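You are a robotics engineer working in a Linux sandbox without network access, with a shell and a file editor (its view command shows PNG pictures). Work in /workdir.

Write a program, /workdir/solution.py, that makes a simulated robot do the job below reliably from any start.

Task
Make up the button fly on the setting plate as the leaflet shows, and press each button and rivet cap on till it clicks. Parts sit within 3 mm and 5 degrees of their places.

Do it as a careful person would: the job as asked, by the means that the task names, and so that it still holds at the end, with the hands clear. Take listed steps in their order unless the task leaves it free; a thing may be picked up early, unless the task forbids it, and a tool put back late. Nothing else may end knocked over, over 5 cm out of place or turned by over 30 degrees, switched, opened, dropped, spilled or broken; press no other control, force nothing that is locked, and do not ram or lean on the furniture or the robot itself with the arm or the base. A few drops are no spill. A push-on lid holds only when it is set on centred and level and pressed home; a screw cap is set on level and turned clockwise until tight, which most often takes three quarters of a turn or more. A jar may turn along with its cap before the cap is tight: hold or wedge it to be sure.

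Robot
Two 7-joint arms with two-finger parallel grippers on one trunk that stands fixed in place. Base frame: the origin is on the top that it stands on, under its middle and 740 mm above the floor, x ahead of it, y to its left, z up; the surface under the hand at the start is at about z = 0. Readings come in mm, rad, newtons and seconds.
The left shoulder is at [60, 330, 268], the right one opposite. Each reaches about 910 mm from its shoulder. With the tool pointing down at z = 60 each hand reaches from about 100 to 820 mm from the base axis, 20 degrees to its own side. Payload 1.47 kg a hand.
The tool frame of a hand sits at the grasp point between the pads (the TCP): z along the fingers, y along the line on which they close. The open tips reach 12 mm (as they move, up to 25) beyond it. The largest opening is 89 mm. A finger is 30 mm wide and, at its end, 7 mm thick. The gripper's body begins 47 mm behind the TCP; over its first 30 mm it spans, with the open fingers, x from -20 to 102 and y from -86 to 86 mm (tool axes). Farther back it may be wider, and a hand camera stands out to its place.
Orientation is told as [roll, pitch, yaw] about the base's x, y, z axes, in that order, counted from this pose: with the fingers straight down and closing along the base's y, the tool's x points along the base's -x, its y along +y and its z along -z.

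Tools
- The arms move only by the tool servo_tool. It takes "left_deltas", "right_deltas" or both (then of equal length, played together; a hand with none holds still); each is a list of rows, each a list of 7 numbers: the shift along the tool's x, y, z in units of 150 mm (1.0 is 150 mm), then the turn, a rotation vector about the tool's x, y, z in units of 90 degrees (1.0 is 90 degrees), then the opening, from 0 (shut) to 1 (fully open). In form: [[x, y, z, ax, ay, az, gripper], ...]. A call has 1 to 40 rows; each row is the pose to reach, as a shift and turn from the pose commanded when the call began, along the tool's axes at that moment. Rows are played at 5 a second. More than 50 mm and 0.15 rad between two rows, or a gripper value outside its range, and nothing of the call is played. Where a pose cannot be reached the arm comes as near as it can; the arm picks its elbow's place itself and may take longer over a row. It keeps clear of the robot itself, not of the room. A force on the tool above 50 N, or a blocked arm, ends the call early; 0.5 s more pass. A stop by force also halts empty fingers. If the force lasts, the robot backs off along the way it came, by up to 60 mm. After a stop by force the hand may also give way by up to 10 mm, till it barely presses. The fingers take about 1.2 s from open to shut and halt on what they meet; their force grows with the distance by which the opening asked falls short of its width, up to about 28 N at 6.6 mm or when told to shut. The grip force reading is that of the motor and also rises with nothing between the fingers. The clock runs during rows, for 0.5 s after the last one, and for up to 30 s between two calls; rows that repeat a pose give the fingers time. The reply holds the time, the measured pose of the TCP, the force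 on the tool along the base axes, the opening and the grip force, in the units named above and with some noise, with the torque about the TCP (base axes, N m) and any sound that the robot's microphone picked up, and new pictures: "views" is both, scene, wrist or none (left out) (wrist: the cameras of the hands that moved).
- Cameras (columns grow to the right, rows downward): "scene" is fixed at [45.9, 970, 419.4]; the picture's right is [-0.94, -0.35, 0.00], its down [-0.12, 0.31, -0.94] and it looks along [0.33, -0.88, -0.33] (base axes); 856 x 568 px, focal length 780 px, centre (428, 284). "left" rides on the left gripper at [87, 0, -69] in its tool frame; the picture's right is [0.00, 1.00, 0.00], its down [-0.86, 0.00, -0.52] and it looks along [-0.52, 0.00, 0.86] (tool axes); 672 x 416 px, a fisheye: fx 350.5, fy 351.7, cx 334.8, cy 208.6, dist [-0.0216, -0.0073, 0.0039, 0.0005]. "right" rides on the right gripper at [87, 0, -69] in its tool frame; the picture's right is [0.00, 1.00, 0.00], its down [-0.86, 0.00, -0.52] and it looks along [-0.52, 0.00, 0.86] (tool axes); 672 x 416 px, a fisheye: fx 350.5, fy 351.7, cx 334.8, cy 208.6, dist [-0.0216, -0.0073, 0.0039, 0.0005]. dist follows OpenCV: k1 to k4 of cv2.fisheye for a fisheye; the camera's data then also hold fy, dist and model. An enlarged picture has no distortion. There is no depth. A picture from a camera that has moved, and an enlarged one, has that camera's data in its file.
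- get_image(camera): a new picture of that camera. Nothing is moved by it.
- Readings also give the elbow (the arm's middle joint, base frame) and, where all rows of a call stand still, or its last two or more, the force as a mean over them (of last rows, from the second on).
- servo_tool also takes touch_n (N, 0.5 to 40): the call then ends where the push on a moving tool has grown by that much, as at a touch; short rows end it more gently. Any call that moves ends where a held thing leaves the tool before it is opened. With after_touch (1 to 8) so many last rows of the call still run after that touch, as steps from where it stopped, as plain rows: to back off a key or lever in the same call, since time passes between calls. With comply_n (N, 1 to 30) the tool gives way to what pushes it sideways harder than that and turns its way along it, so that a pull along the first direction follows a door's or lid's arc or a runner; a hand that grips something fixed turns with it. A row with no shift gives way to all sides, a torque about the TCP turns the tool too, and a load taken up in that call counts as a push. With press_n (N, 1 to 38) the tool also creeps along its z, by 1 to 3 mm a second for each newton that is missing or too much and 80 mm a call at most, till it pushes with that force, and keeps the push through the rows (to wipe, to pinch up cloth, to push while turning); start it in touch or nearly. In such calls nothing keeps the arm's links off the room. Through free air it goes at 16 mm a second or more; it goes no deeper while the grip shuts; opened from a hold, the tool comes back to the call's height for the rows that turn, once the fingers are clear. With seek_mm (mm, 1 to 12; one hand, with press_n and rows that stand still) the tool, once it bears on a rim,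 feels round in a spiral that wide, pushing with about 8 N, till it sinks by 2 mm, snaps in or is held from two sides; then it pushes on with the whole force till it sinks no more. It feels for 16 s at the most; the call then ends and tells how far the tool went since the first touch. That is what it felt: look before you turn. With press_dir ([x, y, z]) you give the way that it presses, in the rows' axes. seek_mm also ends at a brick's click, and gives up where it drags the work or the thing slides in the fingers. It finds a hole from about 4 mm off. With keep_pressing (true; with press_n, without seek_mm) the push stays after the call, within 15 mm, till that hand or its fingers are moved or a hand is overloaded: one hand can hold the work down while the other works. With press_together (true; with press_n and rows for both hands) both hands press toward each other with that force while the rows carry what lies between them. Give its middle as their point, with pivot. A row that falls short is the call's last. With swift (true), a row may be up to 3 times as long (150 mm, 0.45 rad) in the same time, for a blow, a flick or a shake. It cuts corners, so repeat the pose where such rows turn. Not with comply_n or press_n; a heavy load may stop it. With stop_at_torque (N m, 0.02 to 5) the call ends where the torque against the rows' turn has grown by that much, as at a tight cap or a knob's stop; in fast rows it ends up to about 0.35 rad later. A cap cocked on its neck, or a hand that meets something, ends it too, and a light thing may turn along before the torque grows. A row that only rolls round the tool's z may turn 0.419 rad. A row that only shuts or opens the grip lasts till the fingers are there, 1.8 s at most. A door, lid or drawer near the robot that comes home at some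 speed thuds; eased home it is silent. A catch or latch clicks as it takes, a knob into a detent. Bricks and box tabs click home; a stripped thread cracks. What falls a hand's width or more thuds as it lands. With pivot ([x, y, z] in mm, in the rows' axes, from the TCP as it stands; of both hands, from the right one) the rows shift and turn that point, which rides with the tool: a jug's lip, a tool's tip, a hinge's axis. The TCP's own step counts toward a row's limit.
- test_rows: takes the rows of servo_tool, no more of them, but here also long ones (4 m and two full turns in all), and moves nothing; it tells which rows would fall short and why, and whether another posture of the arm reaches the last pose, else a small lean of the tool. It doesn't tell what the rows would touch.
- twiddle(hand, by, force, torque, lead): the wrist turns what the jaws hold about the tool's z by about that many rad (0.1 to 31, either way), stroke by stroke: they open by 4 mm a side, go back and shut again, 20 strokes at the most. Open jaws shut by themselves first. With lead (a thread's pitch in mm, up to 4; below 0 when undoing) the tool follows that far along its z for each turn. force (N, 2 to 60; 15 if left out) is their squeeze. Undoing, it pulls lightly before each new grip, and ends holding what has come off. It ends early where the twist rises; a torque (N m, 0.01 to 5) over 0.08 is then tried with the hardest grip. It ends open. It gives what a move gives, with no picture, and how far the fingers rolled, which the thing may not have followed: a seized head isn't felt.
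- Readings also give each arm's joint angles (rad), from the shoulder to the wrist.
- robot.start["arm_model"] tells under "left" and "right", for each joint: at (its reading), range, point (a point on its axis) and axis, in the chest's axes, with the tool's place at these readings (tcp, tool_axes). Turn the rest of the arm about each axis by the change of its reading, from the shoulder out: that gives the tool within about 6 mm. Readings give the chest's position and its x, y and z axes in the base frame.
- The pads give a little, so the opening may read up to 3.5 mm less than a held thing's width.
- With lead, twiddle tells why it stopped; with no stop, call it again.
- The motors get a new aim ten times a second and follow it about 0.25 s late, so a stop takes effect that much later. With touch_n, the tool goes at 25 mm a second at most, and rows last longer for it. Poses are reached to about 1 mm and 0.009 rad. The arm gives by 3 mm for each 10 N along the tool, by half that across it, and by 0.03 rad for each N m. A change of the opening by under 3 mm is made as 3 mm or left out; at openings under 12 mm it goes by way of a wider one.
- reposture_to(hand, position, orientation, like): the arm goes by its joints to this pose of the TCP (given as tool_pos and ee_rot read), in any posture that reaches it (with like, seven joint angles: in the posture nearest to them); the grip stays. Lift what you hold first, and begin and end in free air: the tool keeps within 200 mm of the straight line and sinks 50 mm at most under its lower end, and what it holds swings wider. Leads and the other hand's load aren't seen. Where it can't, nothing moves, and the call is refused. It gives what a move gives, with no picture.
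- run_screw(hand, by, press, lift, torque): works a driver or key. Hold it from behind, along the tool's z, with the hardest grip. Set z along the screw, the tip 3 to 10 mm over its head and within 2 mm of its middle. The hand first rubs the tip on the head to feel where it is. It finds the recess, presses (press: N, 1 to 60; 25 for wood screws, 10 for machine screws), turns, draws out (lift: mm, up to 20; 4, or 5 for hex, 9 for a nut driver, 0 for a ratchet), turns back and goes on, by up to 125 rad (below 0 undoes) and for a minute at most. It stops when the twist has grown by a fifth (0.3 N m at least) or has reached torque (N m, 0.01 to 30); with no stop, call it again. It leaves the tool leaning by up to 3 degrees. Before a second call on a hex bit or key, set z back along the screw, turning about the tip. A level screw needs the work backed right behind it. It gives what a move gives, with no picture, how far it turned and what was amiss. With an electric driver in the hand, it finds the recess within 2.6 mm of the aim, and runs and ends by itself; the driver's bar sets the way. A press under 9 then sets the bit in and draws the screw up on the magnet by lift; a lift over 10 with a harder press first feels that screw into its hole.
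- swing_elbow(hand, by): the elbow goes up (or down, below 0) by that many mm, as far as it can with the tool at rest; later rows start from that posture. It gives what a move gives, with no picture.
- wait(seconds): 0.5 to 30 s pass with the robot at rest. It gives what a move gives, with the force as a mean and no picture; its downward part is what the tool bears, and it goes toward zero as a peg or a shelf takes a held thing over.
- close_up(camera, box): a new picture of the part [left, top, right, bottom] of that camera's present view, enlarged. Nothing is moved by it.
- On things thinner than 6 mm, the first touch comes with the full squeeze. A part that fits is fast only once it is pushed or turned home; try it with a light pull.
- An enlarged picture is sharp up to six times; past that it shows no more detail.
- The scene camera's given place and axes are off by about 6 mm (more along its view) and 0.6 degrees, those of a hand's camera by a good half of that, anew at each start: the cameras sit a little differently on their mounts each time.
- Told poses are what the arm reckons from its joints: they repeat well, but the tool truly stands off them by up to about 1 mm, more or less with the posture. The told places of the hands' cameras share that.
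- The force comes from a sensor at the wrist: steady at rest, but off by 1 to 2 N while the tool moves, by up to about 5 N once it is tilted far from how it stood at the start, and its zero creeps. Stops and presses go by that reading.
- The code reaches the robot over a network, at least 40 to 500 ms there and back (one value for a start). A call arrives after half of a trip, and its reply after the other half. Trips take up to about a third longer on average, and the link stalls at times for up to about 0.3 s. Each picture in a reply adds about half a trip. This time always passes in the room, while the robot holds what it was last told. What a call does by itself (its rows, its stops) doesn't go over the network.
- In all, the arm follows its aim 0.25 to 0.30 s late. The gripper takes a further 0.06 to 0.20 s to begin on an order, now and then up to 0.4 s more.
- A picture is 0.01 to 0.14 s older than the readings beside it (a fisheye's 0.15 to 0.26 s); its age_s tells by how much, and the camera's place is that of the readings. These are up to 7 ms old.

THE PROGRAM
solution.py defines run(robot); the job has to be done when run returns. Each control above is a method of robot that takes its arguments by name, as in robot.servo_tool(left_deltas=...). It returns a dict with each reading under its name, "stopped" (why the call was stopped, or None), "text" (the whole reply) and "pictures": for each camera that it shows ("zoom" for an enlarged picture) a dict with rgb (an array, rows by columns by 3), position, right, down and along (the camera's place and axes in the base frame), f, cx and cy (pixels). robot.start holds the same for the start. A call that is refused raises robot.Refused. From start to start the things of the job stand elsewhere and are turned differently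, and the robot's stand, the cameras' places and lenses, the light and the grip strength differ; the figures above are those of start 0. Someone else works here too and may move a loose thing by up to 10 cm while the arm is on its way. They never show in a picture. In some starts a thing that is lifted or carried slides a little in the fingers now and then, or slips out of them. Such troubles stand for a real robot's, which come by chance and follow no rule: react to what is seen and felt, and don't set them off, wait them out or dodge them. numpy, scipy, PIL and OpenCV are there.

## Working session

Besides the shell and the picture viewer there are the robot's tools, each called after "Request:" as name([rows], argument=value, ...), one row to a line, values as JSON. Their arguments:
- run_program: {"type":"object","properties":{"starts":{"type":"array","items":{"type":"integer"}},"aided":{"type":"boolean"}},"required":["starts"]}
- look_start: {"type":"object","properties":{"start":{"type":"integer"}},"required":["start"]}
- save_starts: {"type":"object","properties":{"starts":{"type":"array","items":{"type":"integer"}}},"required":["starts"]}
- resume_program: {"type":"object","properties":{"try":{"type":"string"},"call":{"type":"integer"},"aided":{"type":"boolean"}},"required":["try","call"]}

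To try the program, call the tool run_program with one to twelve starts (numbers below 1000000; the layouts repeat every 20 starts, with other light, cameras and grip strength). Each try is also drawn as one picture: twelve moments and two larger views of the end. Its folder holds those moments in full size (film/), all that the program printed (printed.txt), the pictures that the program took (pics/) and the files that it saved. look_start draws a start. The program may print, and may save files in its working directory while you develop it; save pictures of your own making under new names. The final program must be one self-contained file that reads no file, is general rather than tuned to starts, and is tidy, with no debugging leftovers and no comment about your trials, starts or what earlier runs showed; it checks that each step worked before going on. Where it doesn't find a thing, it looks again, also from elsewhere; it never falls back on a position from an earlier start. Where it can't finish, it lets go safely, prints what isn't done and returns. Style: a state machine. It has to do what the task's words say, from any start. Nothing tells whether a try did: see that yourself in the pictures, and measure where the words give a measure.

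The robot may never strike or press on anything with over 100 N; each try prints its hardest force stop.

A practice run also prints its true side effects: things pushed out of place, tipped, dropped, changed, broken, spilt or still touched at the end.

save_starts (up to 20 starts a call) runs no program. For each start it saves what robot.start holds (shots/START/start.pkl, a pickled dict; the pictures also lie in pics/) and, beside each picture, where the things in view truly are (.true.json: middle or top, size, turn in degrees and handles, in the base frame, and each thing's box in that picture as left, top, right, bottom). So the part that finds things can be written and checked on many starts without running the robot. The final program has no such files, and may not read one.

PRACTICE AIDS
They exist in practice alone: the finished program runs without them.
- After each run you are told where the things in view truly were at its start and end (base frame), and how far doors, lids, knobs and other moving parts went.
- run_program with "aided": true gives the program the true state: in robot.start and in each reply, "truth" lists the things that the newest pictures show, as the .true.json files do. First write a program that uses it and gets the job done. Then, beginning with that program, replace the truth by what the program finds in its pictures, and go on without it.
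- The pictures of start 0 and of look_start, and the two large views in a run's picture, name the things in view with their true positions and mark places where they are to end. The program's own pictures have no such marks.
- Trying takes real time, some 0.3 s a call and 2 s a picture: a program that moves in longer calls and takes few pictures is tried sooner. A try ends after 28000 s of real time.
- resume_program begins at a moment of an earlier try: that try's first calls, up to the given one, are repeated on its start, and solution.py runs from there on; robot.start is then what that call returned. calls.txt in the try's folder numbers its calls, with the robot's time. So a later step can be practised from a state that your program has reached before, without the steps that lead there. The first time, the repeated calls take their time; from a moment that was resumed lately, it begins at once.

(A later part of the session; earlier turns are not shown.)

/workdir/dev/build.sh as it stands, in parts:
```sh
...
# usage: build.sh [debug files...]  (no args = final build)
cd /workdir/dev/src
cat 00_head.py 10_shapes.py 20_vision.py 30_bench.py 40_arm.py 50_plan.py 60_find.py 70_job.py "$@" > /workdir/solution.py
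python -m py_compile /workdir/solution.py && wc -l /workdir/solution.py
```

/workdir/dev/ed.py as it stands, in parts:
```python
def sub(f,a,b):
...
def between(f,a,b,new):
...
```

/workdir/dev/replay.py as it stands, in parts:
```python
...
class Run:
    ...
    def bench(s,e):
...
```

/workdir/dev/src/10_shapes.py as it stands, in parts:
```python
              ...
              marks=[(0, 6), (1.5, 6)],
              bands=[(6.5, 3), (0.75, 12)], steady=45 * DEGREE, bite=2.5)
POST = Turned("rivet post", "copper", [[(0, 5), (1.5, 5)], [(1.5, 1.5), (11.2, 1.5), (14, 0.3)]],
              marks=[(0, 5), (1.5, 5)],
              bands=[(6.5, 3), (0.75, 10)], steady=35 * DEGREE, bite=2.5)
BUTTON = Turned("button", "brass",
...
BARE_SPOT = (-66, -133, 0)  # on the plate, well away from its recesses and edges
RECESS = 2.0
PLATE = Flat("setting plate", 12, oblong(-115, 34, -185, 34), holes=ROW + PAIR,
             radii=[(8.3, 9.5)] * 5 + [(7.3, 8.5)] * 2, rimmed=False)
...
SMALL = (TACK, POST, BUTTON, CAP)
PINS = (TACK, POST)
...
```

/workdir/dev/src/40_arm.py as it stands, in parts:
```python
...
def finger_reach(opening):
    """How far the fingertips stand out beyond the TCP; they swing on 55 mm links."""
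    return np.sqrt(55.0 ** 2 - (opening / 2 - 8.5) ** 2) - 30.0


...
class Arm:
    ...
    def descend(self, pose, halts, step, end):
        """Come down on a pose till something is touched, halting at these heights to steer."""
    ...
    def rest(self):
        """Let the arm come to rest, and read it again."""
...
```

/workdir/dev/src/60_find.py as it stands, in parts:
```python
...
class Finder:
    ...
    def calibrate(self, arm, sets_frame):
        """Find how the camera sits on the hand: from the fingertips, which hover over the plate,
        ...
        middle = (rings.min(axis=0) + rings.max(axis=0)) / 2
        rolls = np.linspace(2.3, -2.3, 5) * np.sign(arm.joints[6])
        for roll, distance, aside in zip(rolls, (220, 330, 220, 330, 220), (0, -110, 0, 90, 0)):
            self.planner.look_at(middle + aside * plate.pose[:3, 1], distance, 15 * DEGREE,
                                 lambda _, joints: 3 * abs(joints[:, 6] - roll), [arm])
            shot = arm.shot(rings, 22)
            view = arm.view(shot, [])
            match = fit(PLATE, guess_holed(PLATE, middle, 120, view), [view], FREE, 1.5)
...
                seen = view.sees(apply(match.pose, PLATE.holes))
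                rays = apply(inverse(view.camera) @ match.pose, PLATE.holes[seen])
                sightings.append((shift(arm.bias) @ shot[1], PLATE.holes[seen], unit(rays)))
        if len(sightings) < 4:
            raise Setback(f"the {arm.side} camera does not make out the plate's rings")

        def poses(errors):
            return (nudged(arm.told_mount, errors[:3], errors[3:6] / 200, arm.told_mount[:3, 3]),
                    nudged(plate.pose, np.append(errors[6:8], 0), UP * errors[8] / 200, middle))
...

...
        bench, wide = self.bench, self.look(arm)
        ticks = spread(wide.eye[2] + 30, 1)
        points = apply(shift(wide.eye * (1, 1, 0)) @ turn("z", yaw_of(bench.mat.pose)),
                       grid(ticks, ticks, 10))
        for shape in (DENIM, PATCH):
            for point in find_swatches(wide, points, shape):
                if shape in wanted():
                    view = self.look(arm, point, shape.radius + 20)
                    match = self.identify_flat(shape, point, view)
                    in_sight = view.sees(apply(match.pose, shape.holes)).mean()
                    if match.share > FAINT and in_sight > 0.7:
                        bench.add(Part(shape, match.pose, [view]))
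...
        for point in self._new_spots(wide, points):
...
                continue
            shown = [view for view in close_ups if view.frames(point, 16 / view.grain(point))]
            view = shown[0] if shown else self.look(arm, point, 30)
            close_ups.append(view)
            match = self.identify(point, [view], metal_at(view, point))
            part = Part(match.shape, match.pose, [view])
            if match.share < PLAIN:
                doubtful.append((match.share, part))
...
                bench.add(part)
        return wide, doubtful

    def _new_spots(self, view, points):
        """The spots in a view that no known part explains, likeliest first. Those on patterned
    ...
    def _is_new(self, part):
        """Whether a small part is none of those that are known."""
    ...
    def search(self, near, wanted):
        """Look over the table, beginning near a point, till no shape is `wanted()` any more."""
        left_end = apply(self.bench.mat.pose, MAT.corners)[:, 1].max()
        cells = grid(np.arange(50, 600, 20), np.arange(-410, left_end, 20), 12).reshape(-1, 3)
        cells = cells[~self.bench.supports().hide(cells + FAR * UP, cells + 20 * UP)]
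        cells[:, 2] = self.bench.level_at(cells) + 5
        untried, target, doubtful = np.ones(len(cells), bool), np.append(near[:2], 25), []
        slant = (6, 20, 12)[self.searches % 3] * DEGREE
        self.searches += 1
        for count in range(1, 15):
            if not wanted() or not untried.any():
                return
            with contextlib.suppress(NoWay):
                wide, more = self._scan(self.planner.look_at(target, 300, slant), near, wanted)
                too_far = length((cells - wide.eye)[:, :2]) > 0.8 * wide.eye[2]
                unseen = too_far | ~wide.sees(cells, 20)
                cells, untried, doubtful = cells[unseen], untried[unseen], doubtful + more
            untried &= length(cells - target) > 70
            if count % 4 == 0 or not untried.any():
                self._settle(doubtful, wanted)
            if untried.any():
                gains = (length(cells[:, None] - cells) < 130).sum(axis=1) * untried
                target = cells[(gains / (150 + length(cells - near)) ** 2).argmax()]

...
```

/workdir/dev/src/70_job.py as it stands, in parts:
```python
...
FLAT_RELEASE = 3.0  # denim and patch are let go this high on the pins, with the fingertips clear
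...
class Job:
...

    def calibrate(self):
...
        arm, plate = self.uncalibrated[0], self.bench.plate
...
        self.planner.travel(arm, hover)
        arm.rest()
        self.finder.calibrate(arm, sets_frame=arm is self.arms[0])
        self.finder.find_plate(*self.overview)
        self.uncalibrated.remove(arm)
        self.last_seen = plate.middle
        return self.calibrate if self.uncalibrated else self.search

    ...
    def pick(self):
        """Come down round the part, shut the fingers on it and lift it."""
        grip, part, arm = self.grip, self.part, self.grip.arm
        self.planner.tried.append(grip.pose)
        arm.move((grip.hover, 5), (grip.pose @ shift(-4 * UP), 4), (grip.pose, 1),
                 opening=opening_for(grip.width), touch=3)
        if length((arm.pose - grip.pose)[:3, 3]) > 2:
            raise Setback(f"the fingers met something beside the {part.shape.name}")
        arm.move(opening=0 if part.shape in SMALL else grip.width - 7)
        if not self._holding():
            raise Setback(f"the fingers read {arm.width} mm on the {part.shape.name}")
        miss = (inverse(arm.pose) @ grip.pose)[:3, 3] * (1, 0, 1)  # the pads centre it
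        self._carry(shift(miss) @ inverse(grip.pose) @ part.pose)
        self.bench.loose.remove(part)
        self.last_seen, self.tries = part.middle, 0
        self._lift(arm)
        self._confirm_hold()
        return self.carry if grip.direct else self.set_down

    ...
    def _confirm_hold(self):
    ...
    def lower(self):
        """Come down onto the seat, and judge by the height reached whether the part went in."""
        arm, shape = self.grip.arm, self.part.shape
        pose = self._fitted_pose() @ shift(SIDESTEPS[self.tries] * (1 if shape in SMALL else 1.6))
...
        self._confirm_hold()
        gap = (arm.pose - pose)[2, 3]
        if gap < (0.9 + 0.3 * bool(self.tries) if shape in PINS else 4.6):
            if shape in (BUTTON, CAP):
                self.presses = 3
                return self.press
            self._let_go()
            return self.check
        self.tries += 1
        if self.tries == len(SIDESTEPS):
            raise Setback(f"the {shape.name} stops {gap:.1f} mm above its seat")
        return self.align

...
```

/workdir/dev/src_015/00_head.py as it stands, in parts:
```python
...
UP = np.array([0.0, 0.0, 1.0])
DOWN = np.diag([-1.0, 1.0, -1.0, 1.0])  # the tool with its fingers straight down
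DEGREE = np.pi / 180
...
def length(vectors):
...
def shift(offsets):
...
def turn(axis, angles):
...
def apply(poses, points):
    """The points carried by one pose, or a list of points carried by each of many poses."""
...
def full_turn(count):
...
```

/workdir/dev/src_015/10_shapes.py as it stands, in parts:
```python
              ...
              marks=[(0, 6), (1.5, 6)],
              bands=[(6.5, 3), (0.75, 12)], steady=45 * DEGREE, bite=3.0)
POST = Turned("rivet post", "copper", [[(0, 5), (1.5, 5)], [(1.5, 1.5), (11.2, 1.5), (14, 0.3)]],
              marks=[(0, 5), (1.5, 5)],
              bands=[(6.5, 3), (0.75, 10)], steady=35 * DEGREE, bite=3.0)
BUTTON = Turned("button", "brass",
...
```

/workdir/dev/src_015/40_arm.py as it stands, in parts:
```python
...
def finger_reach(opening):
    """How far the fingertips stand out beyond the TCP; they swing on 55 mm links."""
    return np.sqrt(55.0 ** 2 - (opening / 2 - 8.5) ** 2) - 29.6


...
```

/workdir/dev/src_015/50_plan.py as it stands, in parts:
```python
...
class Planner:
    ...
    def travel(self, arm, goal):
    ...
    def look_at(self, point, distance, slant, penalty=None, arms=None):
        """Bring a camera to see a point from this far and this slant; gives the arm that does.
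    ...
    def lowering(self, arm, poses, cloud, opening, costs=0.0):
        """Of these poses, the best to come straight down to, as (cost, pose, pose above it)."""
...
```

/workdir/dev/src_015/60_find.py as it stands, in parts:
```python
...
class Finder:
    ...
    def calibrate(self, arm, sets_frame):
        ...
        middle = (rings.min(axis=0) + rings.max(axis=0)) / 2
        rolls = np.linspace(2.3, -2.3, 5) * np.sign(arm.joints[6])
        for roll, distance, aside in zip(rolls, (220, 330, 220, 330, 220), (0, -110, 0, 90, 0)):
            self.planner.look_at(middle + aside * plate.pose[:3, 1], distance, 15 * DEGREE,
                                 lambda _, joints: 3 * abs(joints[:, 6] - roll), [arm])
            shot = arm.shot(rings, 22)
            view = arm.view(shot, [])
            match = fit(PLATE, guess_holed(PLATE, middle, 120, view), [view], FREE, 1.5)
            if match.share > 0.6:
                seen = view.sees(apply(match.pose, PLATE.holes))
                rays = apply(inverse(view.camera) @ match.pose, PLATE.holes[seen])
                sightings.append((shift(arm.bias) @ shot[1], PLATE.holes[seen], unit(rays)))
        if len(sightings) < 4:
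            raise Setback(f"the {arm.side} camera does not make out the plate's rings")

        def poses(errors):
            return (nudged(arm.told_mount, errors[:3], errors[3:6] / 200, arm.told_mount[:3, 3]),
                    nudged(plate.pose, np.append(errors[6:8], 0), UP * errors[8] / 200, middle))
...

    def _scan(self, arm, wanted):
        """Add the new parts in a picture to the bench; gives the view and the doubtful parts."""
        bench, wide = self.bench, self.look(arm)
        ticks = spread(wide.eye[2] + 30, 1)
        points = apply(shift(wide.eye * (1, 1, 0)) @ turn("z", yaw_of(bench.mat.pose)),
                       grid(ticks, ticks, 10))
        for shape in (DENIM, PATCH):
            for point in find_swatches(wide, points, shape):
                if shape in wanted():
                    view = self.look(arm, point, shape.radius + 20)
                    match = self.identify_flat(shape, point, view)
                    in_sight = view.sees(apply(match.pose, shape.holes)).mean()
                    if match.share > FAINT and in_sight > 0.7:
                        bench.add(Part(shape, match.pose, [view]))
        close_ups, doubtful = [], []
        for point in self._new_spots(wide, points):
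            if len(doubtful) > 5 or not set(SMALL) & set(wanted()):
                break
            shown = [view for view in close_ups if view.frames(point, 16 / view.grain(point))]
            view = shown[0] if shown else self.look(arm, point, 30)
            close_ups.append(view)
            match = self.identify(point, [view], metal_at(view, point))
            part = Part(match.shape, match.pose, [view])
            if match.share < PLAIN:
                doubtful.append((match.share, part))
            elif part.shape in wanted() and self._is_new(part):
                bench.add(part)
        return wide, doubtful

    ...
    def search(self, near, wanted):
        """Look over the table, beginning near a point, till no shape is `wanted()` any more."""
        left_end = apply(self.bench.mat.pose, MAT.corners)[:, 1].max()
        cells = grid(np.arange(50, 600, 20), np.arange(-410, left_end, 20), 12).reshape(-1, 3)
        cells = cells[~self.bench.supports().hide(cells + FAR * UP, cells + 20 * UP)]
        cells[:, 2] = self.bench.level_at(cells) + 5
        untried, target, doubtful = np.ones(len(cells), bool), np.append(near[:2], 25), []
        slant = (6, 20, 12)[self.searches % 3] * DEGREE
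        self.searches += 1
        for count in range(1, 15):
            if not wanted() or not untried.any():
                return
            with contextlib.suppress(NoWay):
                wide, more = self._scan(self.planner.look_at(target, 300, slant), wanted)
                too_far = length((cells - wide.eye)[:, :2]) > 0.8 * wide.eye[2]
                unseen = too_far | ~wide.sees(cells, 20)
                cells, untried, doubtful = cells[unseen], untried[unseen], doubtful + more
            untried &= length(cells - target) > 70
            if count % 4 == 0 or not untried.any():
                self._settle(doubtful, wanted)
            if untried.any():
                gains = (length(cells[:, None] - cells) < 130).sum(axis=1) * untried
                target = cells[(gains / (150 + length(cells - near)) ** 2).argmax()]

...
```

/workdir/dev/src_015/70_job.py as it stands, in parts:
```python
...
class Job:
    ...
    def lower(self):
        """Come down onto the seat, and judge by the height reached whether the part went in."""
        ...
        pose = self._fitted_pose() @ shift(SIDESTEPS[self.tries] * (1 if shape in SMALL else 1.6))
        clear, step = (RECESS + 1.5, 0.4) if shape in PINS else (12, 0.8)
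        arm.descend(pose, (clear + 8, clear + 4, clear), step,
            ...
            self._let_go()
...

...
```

```bash
cd /workdir/dev; cat > /tmp/e.py <<'EOF'
import sys; sys.path.insert(0,'/workdir/dev')
from ed import *
sub('40_arm.py','- 8.5) ** 2) - 29.6','- 8.5) ** 2) - 30.0')
between('70_job.py','    def calibrate(self):','        self.finder.calibrate(arm','''    def calibrate(self):
        """Hover over the plate with one hand, and find how its camera sits."""
        arm, plate = self.uncalibrated[0], self.bench.plate
        bare = shift(apply(plate.pose, BARE_SPOT) + finger_reach(0) * UP)
        _, _, hover = self.planner.lowering(arm, bare @ turn("z", full_turn(24)) @ DOWN, arm.load, 0)
        self.planner.travel(arm, hover)
        arm.rest()
''')
sub('70_job.py','''        _, _, hover = self.planner.lowering(arm, bare @ turn("z", full_turn(24)) @ DOWN, arm.load, 0)
''','''        hover = self.planner.lowering(arm, bare @ turn("z", full_turn(24)) @ DOWN, arm.load, 0)[2]
''')
sub('10_shapes.py','steady=45 * DEGREE, bite=3.0','steady=45 * DEGREE, bite=2.5')
sub('10_shapes.py','steady=35 * DEGREE, bite=3.0','steady=35 * DEGREE, bite=2.5')
between('70_job.py','        clear, step = (RECESS + 1.5','        self._confirm_hold()\n        gap','''        clear, step, end = ((RECESS + 1.5, 0.4, -1.2) if shape in PINS
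                            else (12, 0.8, -2.5 if shape in SMALL else FLAT_RELEASE))
        arm.descend(pose, (clear + 8, clear + 4, clear), step, end)
''')
sub('60_find.py','''            if match.share > 0.6:
                seen''','''            if match.share > 0.6 and length(apply(match.pose, PLATE.holes) - rings).max() < 30:
                seen''')
sub('60_find.py','''    def _scan(self, arm, wanted):
        """Add the new parts in a picture to the bench; gives the view and the doubtful parts."""''','''    def _scan(self, arm, near, wanted):
        """Add the new parts in a picture to the bench: those wanted, and those near a point, where
        they may be in the fingers' way. Gives the view and the doubtful parts."""''')
sub('60_find.py','''        close_ups, doubtful = [], []
        for point in self._new_spots(wide, points):
            if len(doubtful) > 5 or not set(SMALL) & set(wanted()):
                break
''','''        close_ups, doubtful, rings = [], [], apply(bench.plate.pose, PLATE.holes)
        for point in self._new_spots(wide, points):
            beside = length((point - near)[:2]) < 45 < length(rings - point).min()
            if not beside and (len(doubtful) > 5 or not set(SMALL) & set(wanted())):
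                continue
''')
sub('60_find.py','elif part.shape in wanted() and self._is_new(part):\n                bench.add','elif (beside or part.shape in wanted()) and self._is_new(part):\n                bench.add')
sub('60_find.py','self._scan(self.planner.look_at(target, 300, slant), wanted)','self._scan(self.planner.look_at(target, 300, slant), near, wanted)')
EOF
python /tmp/e.py; ./build.sh 90_debug.py; awk 'length>100' src/[0-7]*.py; grep -h " BA " ../runs/01[45]*/log.txt | awk '{$1="";print}' | head -60; python t_gap.py '015*'
```

```text
2105 /workdir/solution.py
 BA [-1.42 -0.29 7.56 -0.87 -1.02 0.36 -2.56 -2.27 -0.08] rms 0.247 max 0.91 n 111
 BA [ 0.78 4.2 -3.67 0.49 0.88 -2.03 1.09 -0.03 0.69] rms 0.245 max 0.51 n 102
 BA [-1.84 2.54 0.61 0.36 0.12 -0.56 -1.07 -3.92 0.85] rms 0.102 max 0.36 n 111
 BA [ 4.01 1.9 -7.97 0.65 -0.27 -0.13 -0.21 0.41 0.17] rms 0.135 max 0.27 n 102
 BA [ 0.1 -1.54 0.81 -0.41 -0.08 0.24 1.19 -0.07 0.01] rms 0.122 max 0.24 n 111
 BA [ 3.43 3.02 -2.52 -1.71 -0.37 -0.29 1.06 -0.11 -0.04] rms 0.244 max 0.73 n 99
 BA [-0.2 -0.72 -3.17 0.76 -0.53 0.58 -3.66 2.17 2.88] rms 0.078 max 0.23 n 102
 BA [ 0.6 2.34 5.24 -0.7 -0.22 -0.48 0.04 0.51 0.1 ] rms 0.175 max 1.08 n 99
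 BA [-0.93 1.03 5.85 0.38 0.13 -1.05 2.53 -1.66 0.11] rms 0.117 max 0.65 n 111
 BA [ 0.4 0.54 3.14 -0.7 -0.24 0.76 -0.15 -0.85 -0.08] rms 0.129 max 0.28 n 102
 BA [ 4.86 -0.8 -2.76 0.66 0.64 -0.2 4.51 2.21 0.84] rms 0.109 max 0.22 n 111
 BA [ 1.07 3.43 -3.71 0.15 0.13 -0.83 -0.51 -0.16 -0.53] rms 0.091 max 0.19 n 102
 BA [-3. 0.66 2.81 -0.88 0.5 -1.8 0.29 -5.13 1.18] rms 0.149 max 1.00 n 99
 BA [-4.28 2.99 0.78 -0.1 -1.16 -0.27 0.3 -0.25 -0.47] rms 0.075 max 0.16 n 102
 BA [ 0.93 2.1 0.09 0.07 -0.6 0.53 -0.06 -1.47 -0.11] rms 0.153 max 0.33 n 102
 BA [-0.91 1.3 -2.98 -0.97 0.03 0.9 0.35 0.09 -0.36] rms 0.116 max 0.24 n 105
 BA [-3.33 -1.37 3.54 -0.39 -0.47 -0.4 -2.34 -0.62 -0.31] rms 0.242 max 1.15 n 102
 BA [-6.27 -3.09 -1.68 -0.23 -1.25 -0.5 -1.18 0.23 0.33] rms 0.112 max 0.27 n 105
 BA [-1.69 -3.4 -0.85 -0.64 0.74 0.54 -0.09 0.04 0.48] rms 0.037 max 0.11 n 102
 BA [-2.24 -5.61 1.68 0.01 -0.34 -0.98 -1. -0.02 -0.49] rms 0.175 max 0.51 n 102
 BA [-2.64 4.81 -0.41 0.05 -1.48 0.37 -6.24 -4.99 0.2 ] rms 0.219 max 0.97 n 105
 BA [-0.56 0.41 -3.88 -0.13 0.87 -0.08 -1.49 -0.4 -0.7 ] rms 0.076 max 0.20 n 102
 BA [ 0.73 -1.05 -4.15 -1.19 0.32 0.21 -0.22 -1.3 -0.61] rms 0.050 max 0.14 n 111
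 BA [-2.88 -3.88 5.17 -0.53 -0.28 1.17 -0.34 -0.49 -0.22] rms 0.237 max 1.37 n 105
 BA [-1.52 -0.32 7.48 -0.75 -0.87 -0.02 -0.72 -0.32 3.56] rms 0.319 max 1.55 n 111
 BA [ 0.56 3.03 -3.1 -0.75 1.07 -1.47 1.14 0.15 -0.62] rms 0.243 max 0.62 n 102
 BA [-1.67 2.69 0.59 0.42 0.07 -0.5 -2.67 -5.63 0.75] rms 0.131 max 0.47 n 111
 BA [ 3.87 1.95 -7.8 0.53 -0.15 0.19 -0.19 0.42 -0.1 ] rms 0.097 max 0.26 n 102
 BA [ 0. -1.79 0.93 -0.41 0.01 -0.11 1.14 -1.18 0.15] rms 0.084 max 0.22 n 111
 BA [ 3.57 2.53 -2.08 -2.16 -0.57 0.09 0.95 -0.2 -0.81] rms 0.284 max 1.08 n 99
 BA [-2.89 -0.03 2.94 0.01 0.73 0.33 -0.01 0.36 -0.04] rms 38.278 max 169.43 n 108
 BA [-0.68 -0.61 -1.42 0.3 -0.18 -0.24 0.34 -0.05 -0.35] rms 0.148 max 0.43 n 105
 BA [ 3.87 -2.39 -3.89 -0.82 -1.22 0.07 -2.52 2.22 2.31] rms 0.132 max 0.30 n 102
 BA [ 3.18 -2.87 0.51 0.89 -0.47 0.2 1.23 -0.37 -1.02] rms 0.102 max 0.36 n 99
 BA [-0.09 1.67 -1.07 -1.9 0.13 0.32 -3.4 -6.37 -0.86] rms 0.077 max 0.15 n 102
 BA [-4.96 2.53 -2.53 -0.28 -0.49 0.4 0.24 -0.73 0.12] rms 0.199 max 0.48 n 105
 BA [ 2.76 -0.6 3.14 0.78 -1.17 0.66 2.25 2.6 -0.21] rms 0.112 max 0.45 n 111
 BA [ 2.31 1.19 -2.09 -0.39 0.76 -0.93 0.38 0.66 -0.47] rms 0.106 max 0.32 n 102
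 BA [-4.54 -1.34 1.38 -0.01 -0.47 1.27 -5.73 -0.38 -1.62] rms 0.113 max 0.22 n 105
 BA [-5.46 2.83 -0.16 0.37 -1.07 -0.62 0.09 -0.97 0.37] rms 0.187 max 0.41 n 105
 BA [ 2.03 -2.12 0.72 -0.34 -0.07 -1.44 2.64 -0.49 1.6 ] rms 0.053 max 0.13 n 102
 BA [-4.4 -6.91 1.83 0.92 -0.27 -1.24 -0.14 0.03 -0.01] rms 0.076 max 0.23 n 108
 BA [-1.42 -2.58 1.93 0.41 0.08 0.92 -0.78 4.95 2.32] rms 0.079 max 0.16 n 102
 BA [ 7.14 0.25 -6.34 0.39 1.02 -0.39 0.32 -0.95 0.12] rms 0.074 max 0.24 n 105
 BA [-2.73 0.04 3.3 0.76 -1. 0.05 -6.77 0.89 -0.04] rms 0.074 max 0.19 n 102
 BA [ 4.18 -2.04 -3.12 0.03 0.5 -0.38 -0.41 0.67 -0.16] rms 0.148 max 0.33 n 102
 BA [-1.1 -4. 3.8 -1.29 -0.01 0.99 0.4 -0.07 -4.59] rms 0.109 max 0.30 n 108
 BA [ 3.24 -1.39 -4.28 -0.12 -0.15 0.44 0.03 0.56 0.72] rms 0.107 max 0.22 n 105
('LOWER', 'tack') 69 [-0.4  -0.3  -0.2   0.1   1.3   2.76  3.5 ] 
('LOWER', 'rivet post') 30 [-2.6  -0.83 -0.3  -0.1   1.4   3.54  4.  ] [-2.6, -1.1, -0.5, -0.5, -0.3, -0.3, -0.3, -0.3, -0.3, -0.2, -0.2, -0.2, -0.1, -0.1, -0.1, -0.1, 0.1, 0.1, 0.1, 0.1, 0.2, 1.1, 1.5, 1.5, 1.5, 1.7, 1.8, 3.1, 3.9, 4.0]
('LOWER', 'button') 60 [0.4 0.8 1.  1.1 1.2 1.4 1.6] 
('LOWER', 'rivet cap') 24 [0.5  0.62 0.9  1.05 1.2  1.3  1.4 ] [0.5, 0.6, 0.7, 0.8, 0.8, 0.9, 0.9, 1.0, 1.0, 1.0, 1.0, 1.0, 1.1, 1.1, 1.1, 1.1, 1.2, 1.2, 1.2, 1.2, 1.2, 1.3, 1.3, 1.4]
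('SET_DOWN', 'tack') 7 [-0.6  -0.45  0.    0.2   0.2   0.9   1.2 ] [-0.6, -0.1, 0.1, 0.2, 0.2, 0.2, 1.2]
('SET_DOWN', 'rivet cap') 4 [-0.4  -0.36 -0.18  0.05  0.32  0.62  0.7 ] [-0.4, -0.1, 0.2, 0.7]
('LOWER', 'denim') 13 [0.6  1.44 2.1  4.   5.1  5.74 6.1 ] [0.6, 2.0, 2.1, 2.1, 3.8, 4.0, 4.0, 4.8, 5.1, 5.1, 5.2, 5.5, 6.1]
('SET_DOWN', 'button') 6 [-0.4  -0.23  0.3   0.35  0.4   1.75  2.2 ] [-0.4, 0.3, 0.3, 0.4, 0.4, 2.2]
('SET_DOWN', 'denim') 1 [-0.1 -0.1 -0.1 -0.1 -0.1 -0.1 -0.1] [-0.1]
('SET_DOWN', 'rivet post') 1 [1.6 1.6 1.6 1.6 1.6 1.6 1.6] [1.6]
```

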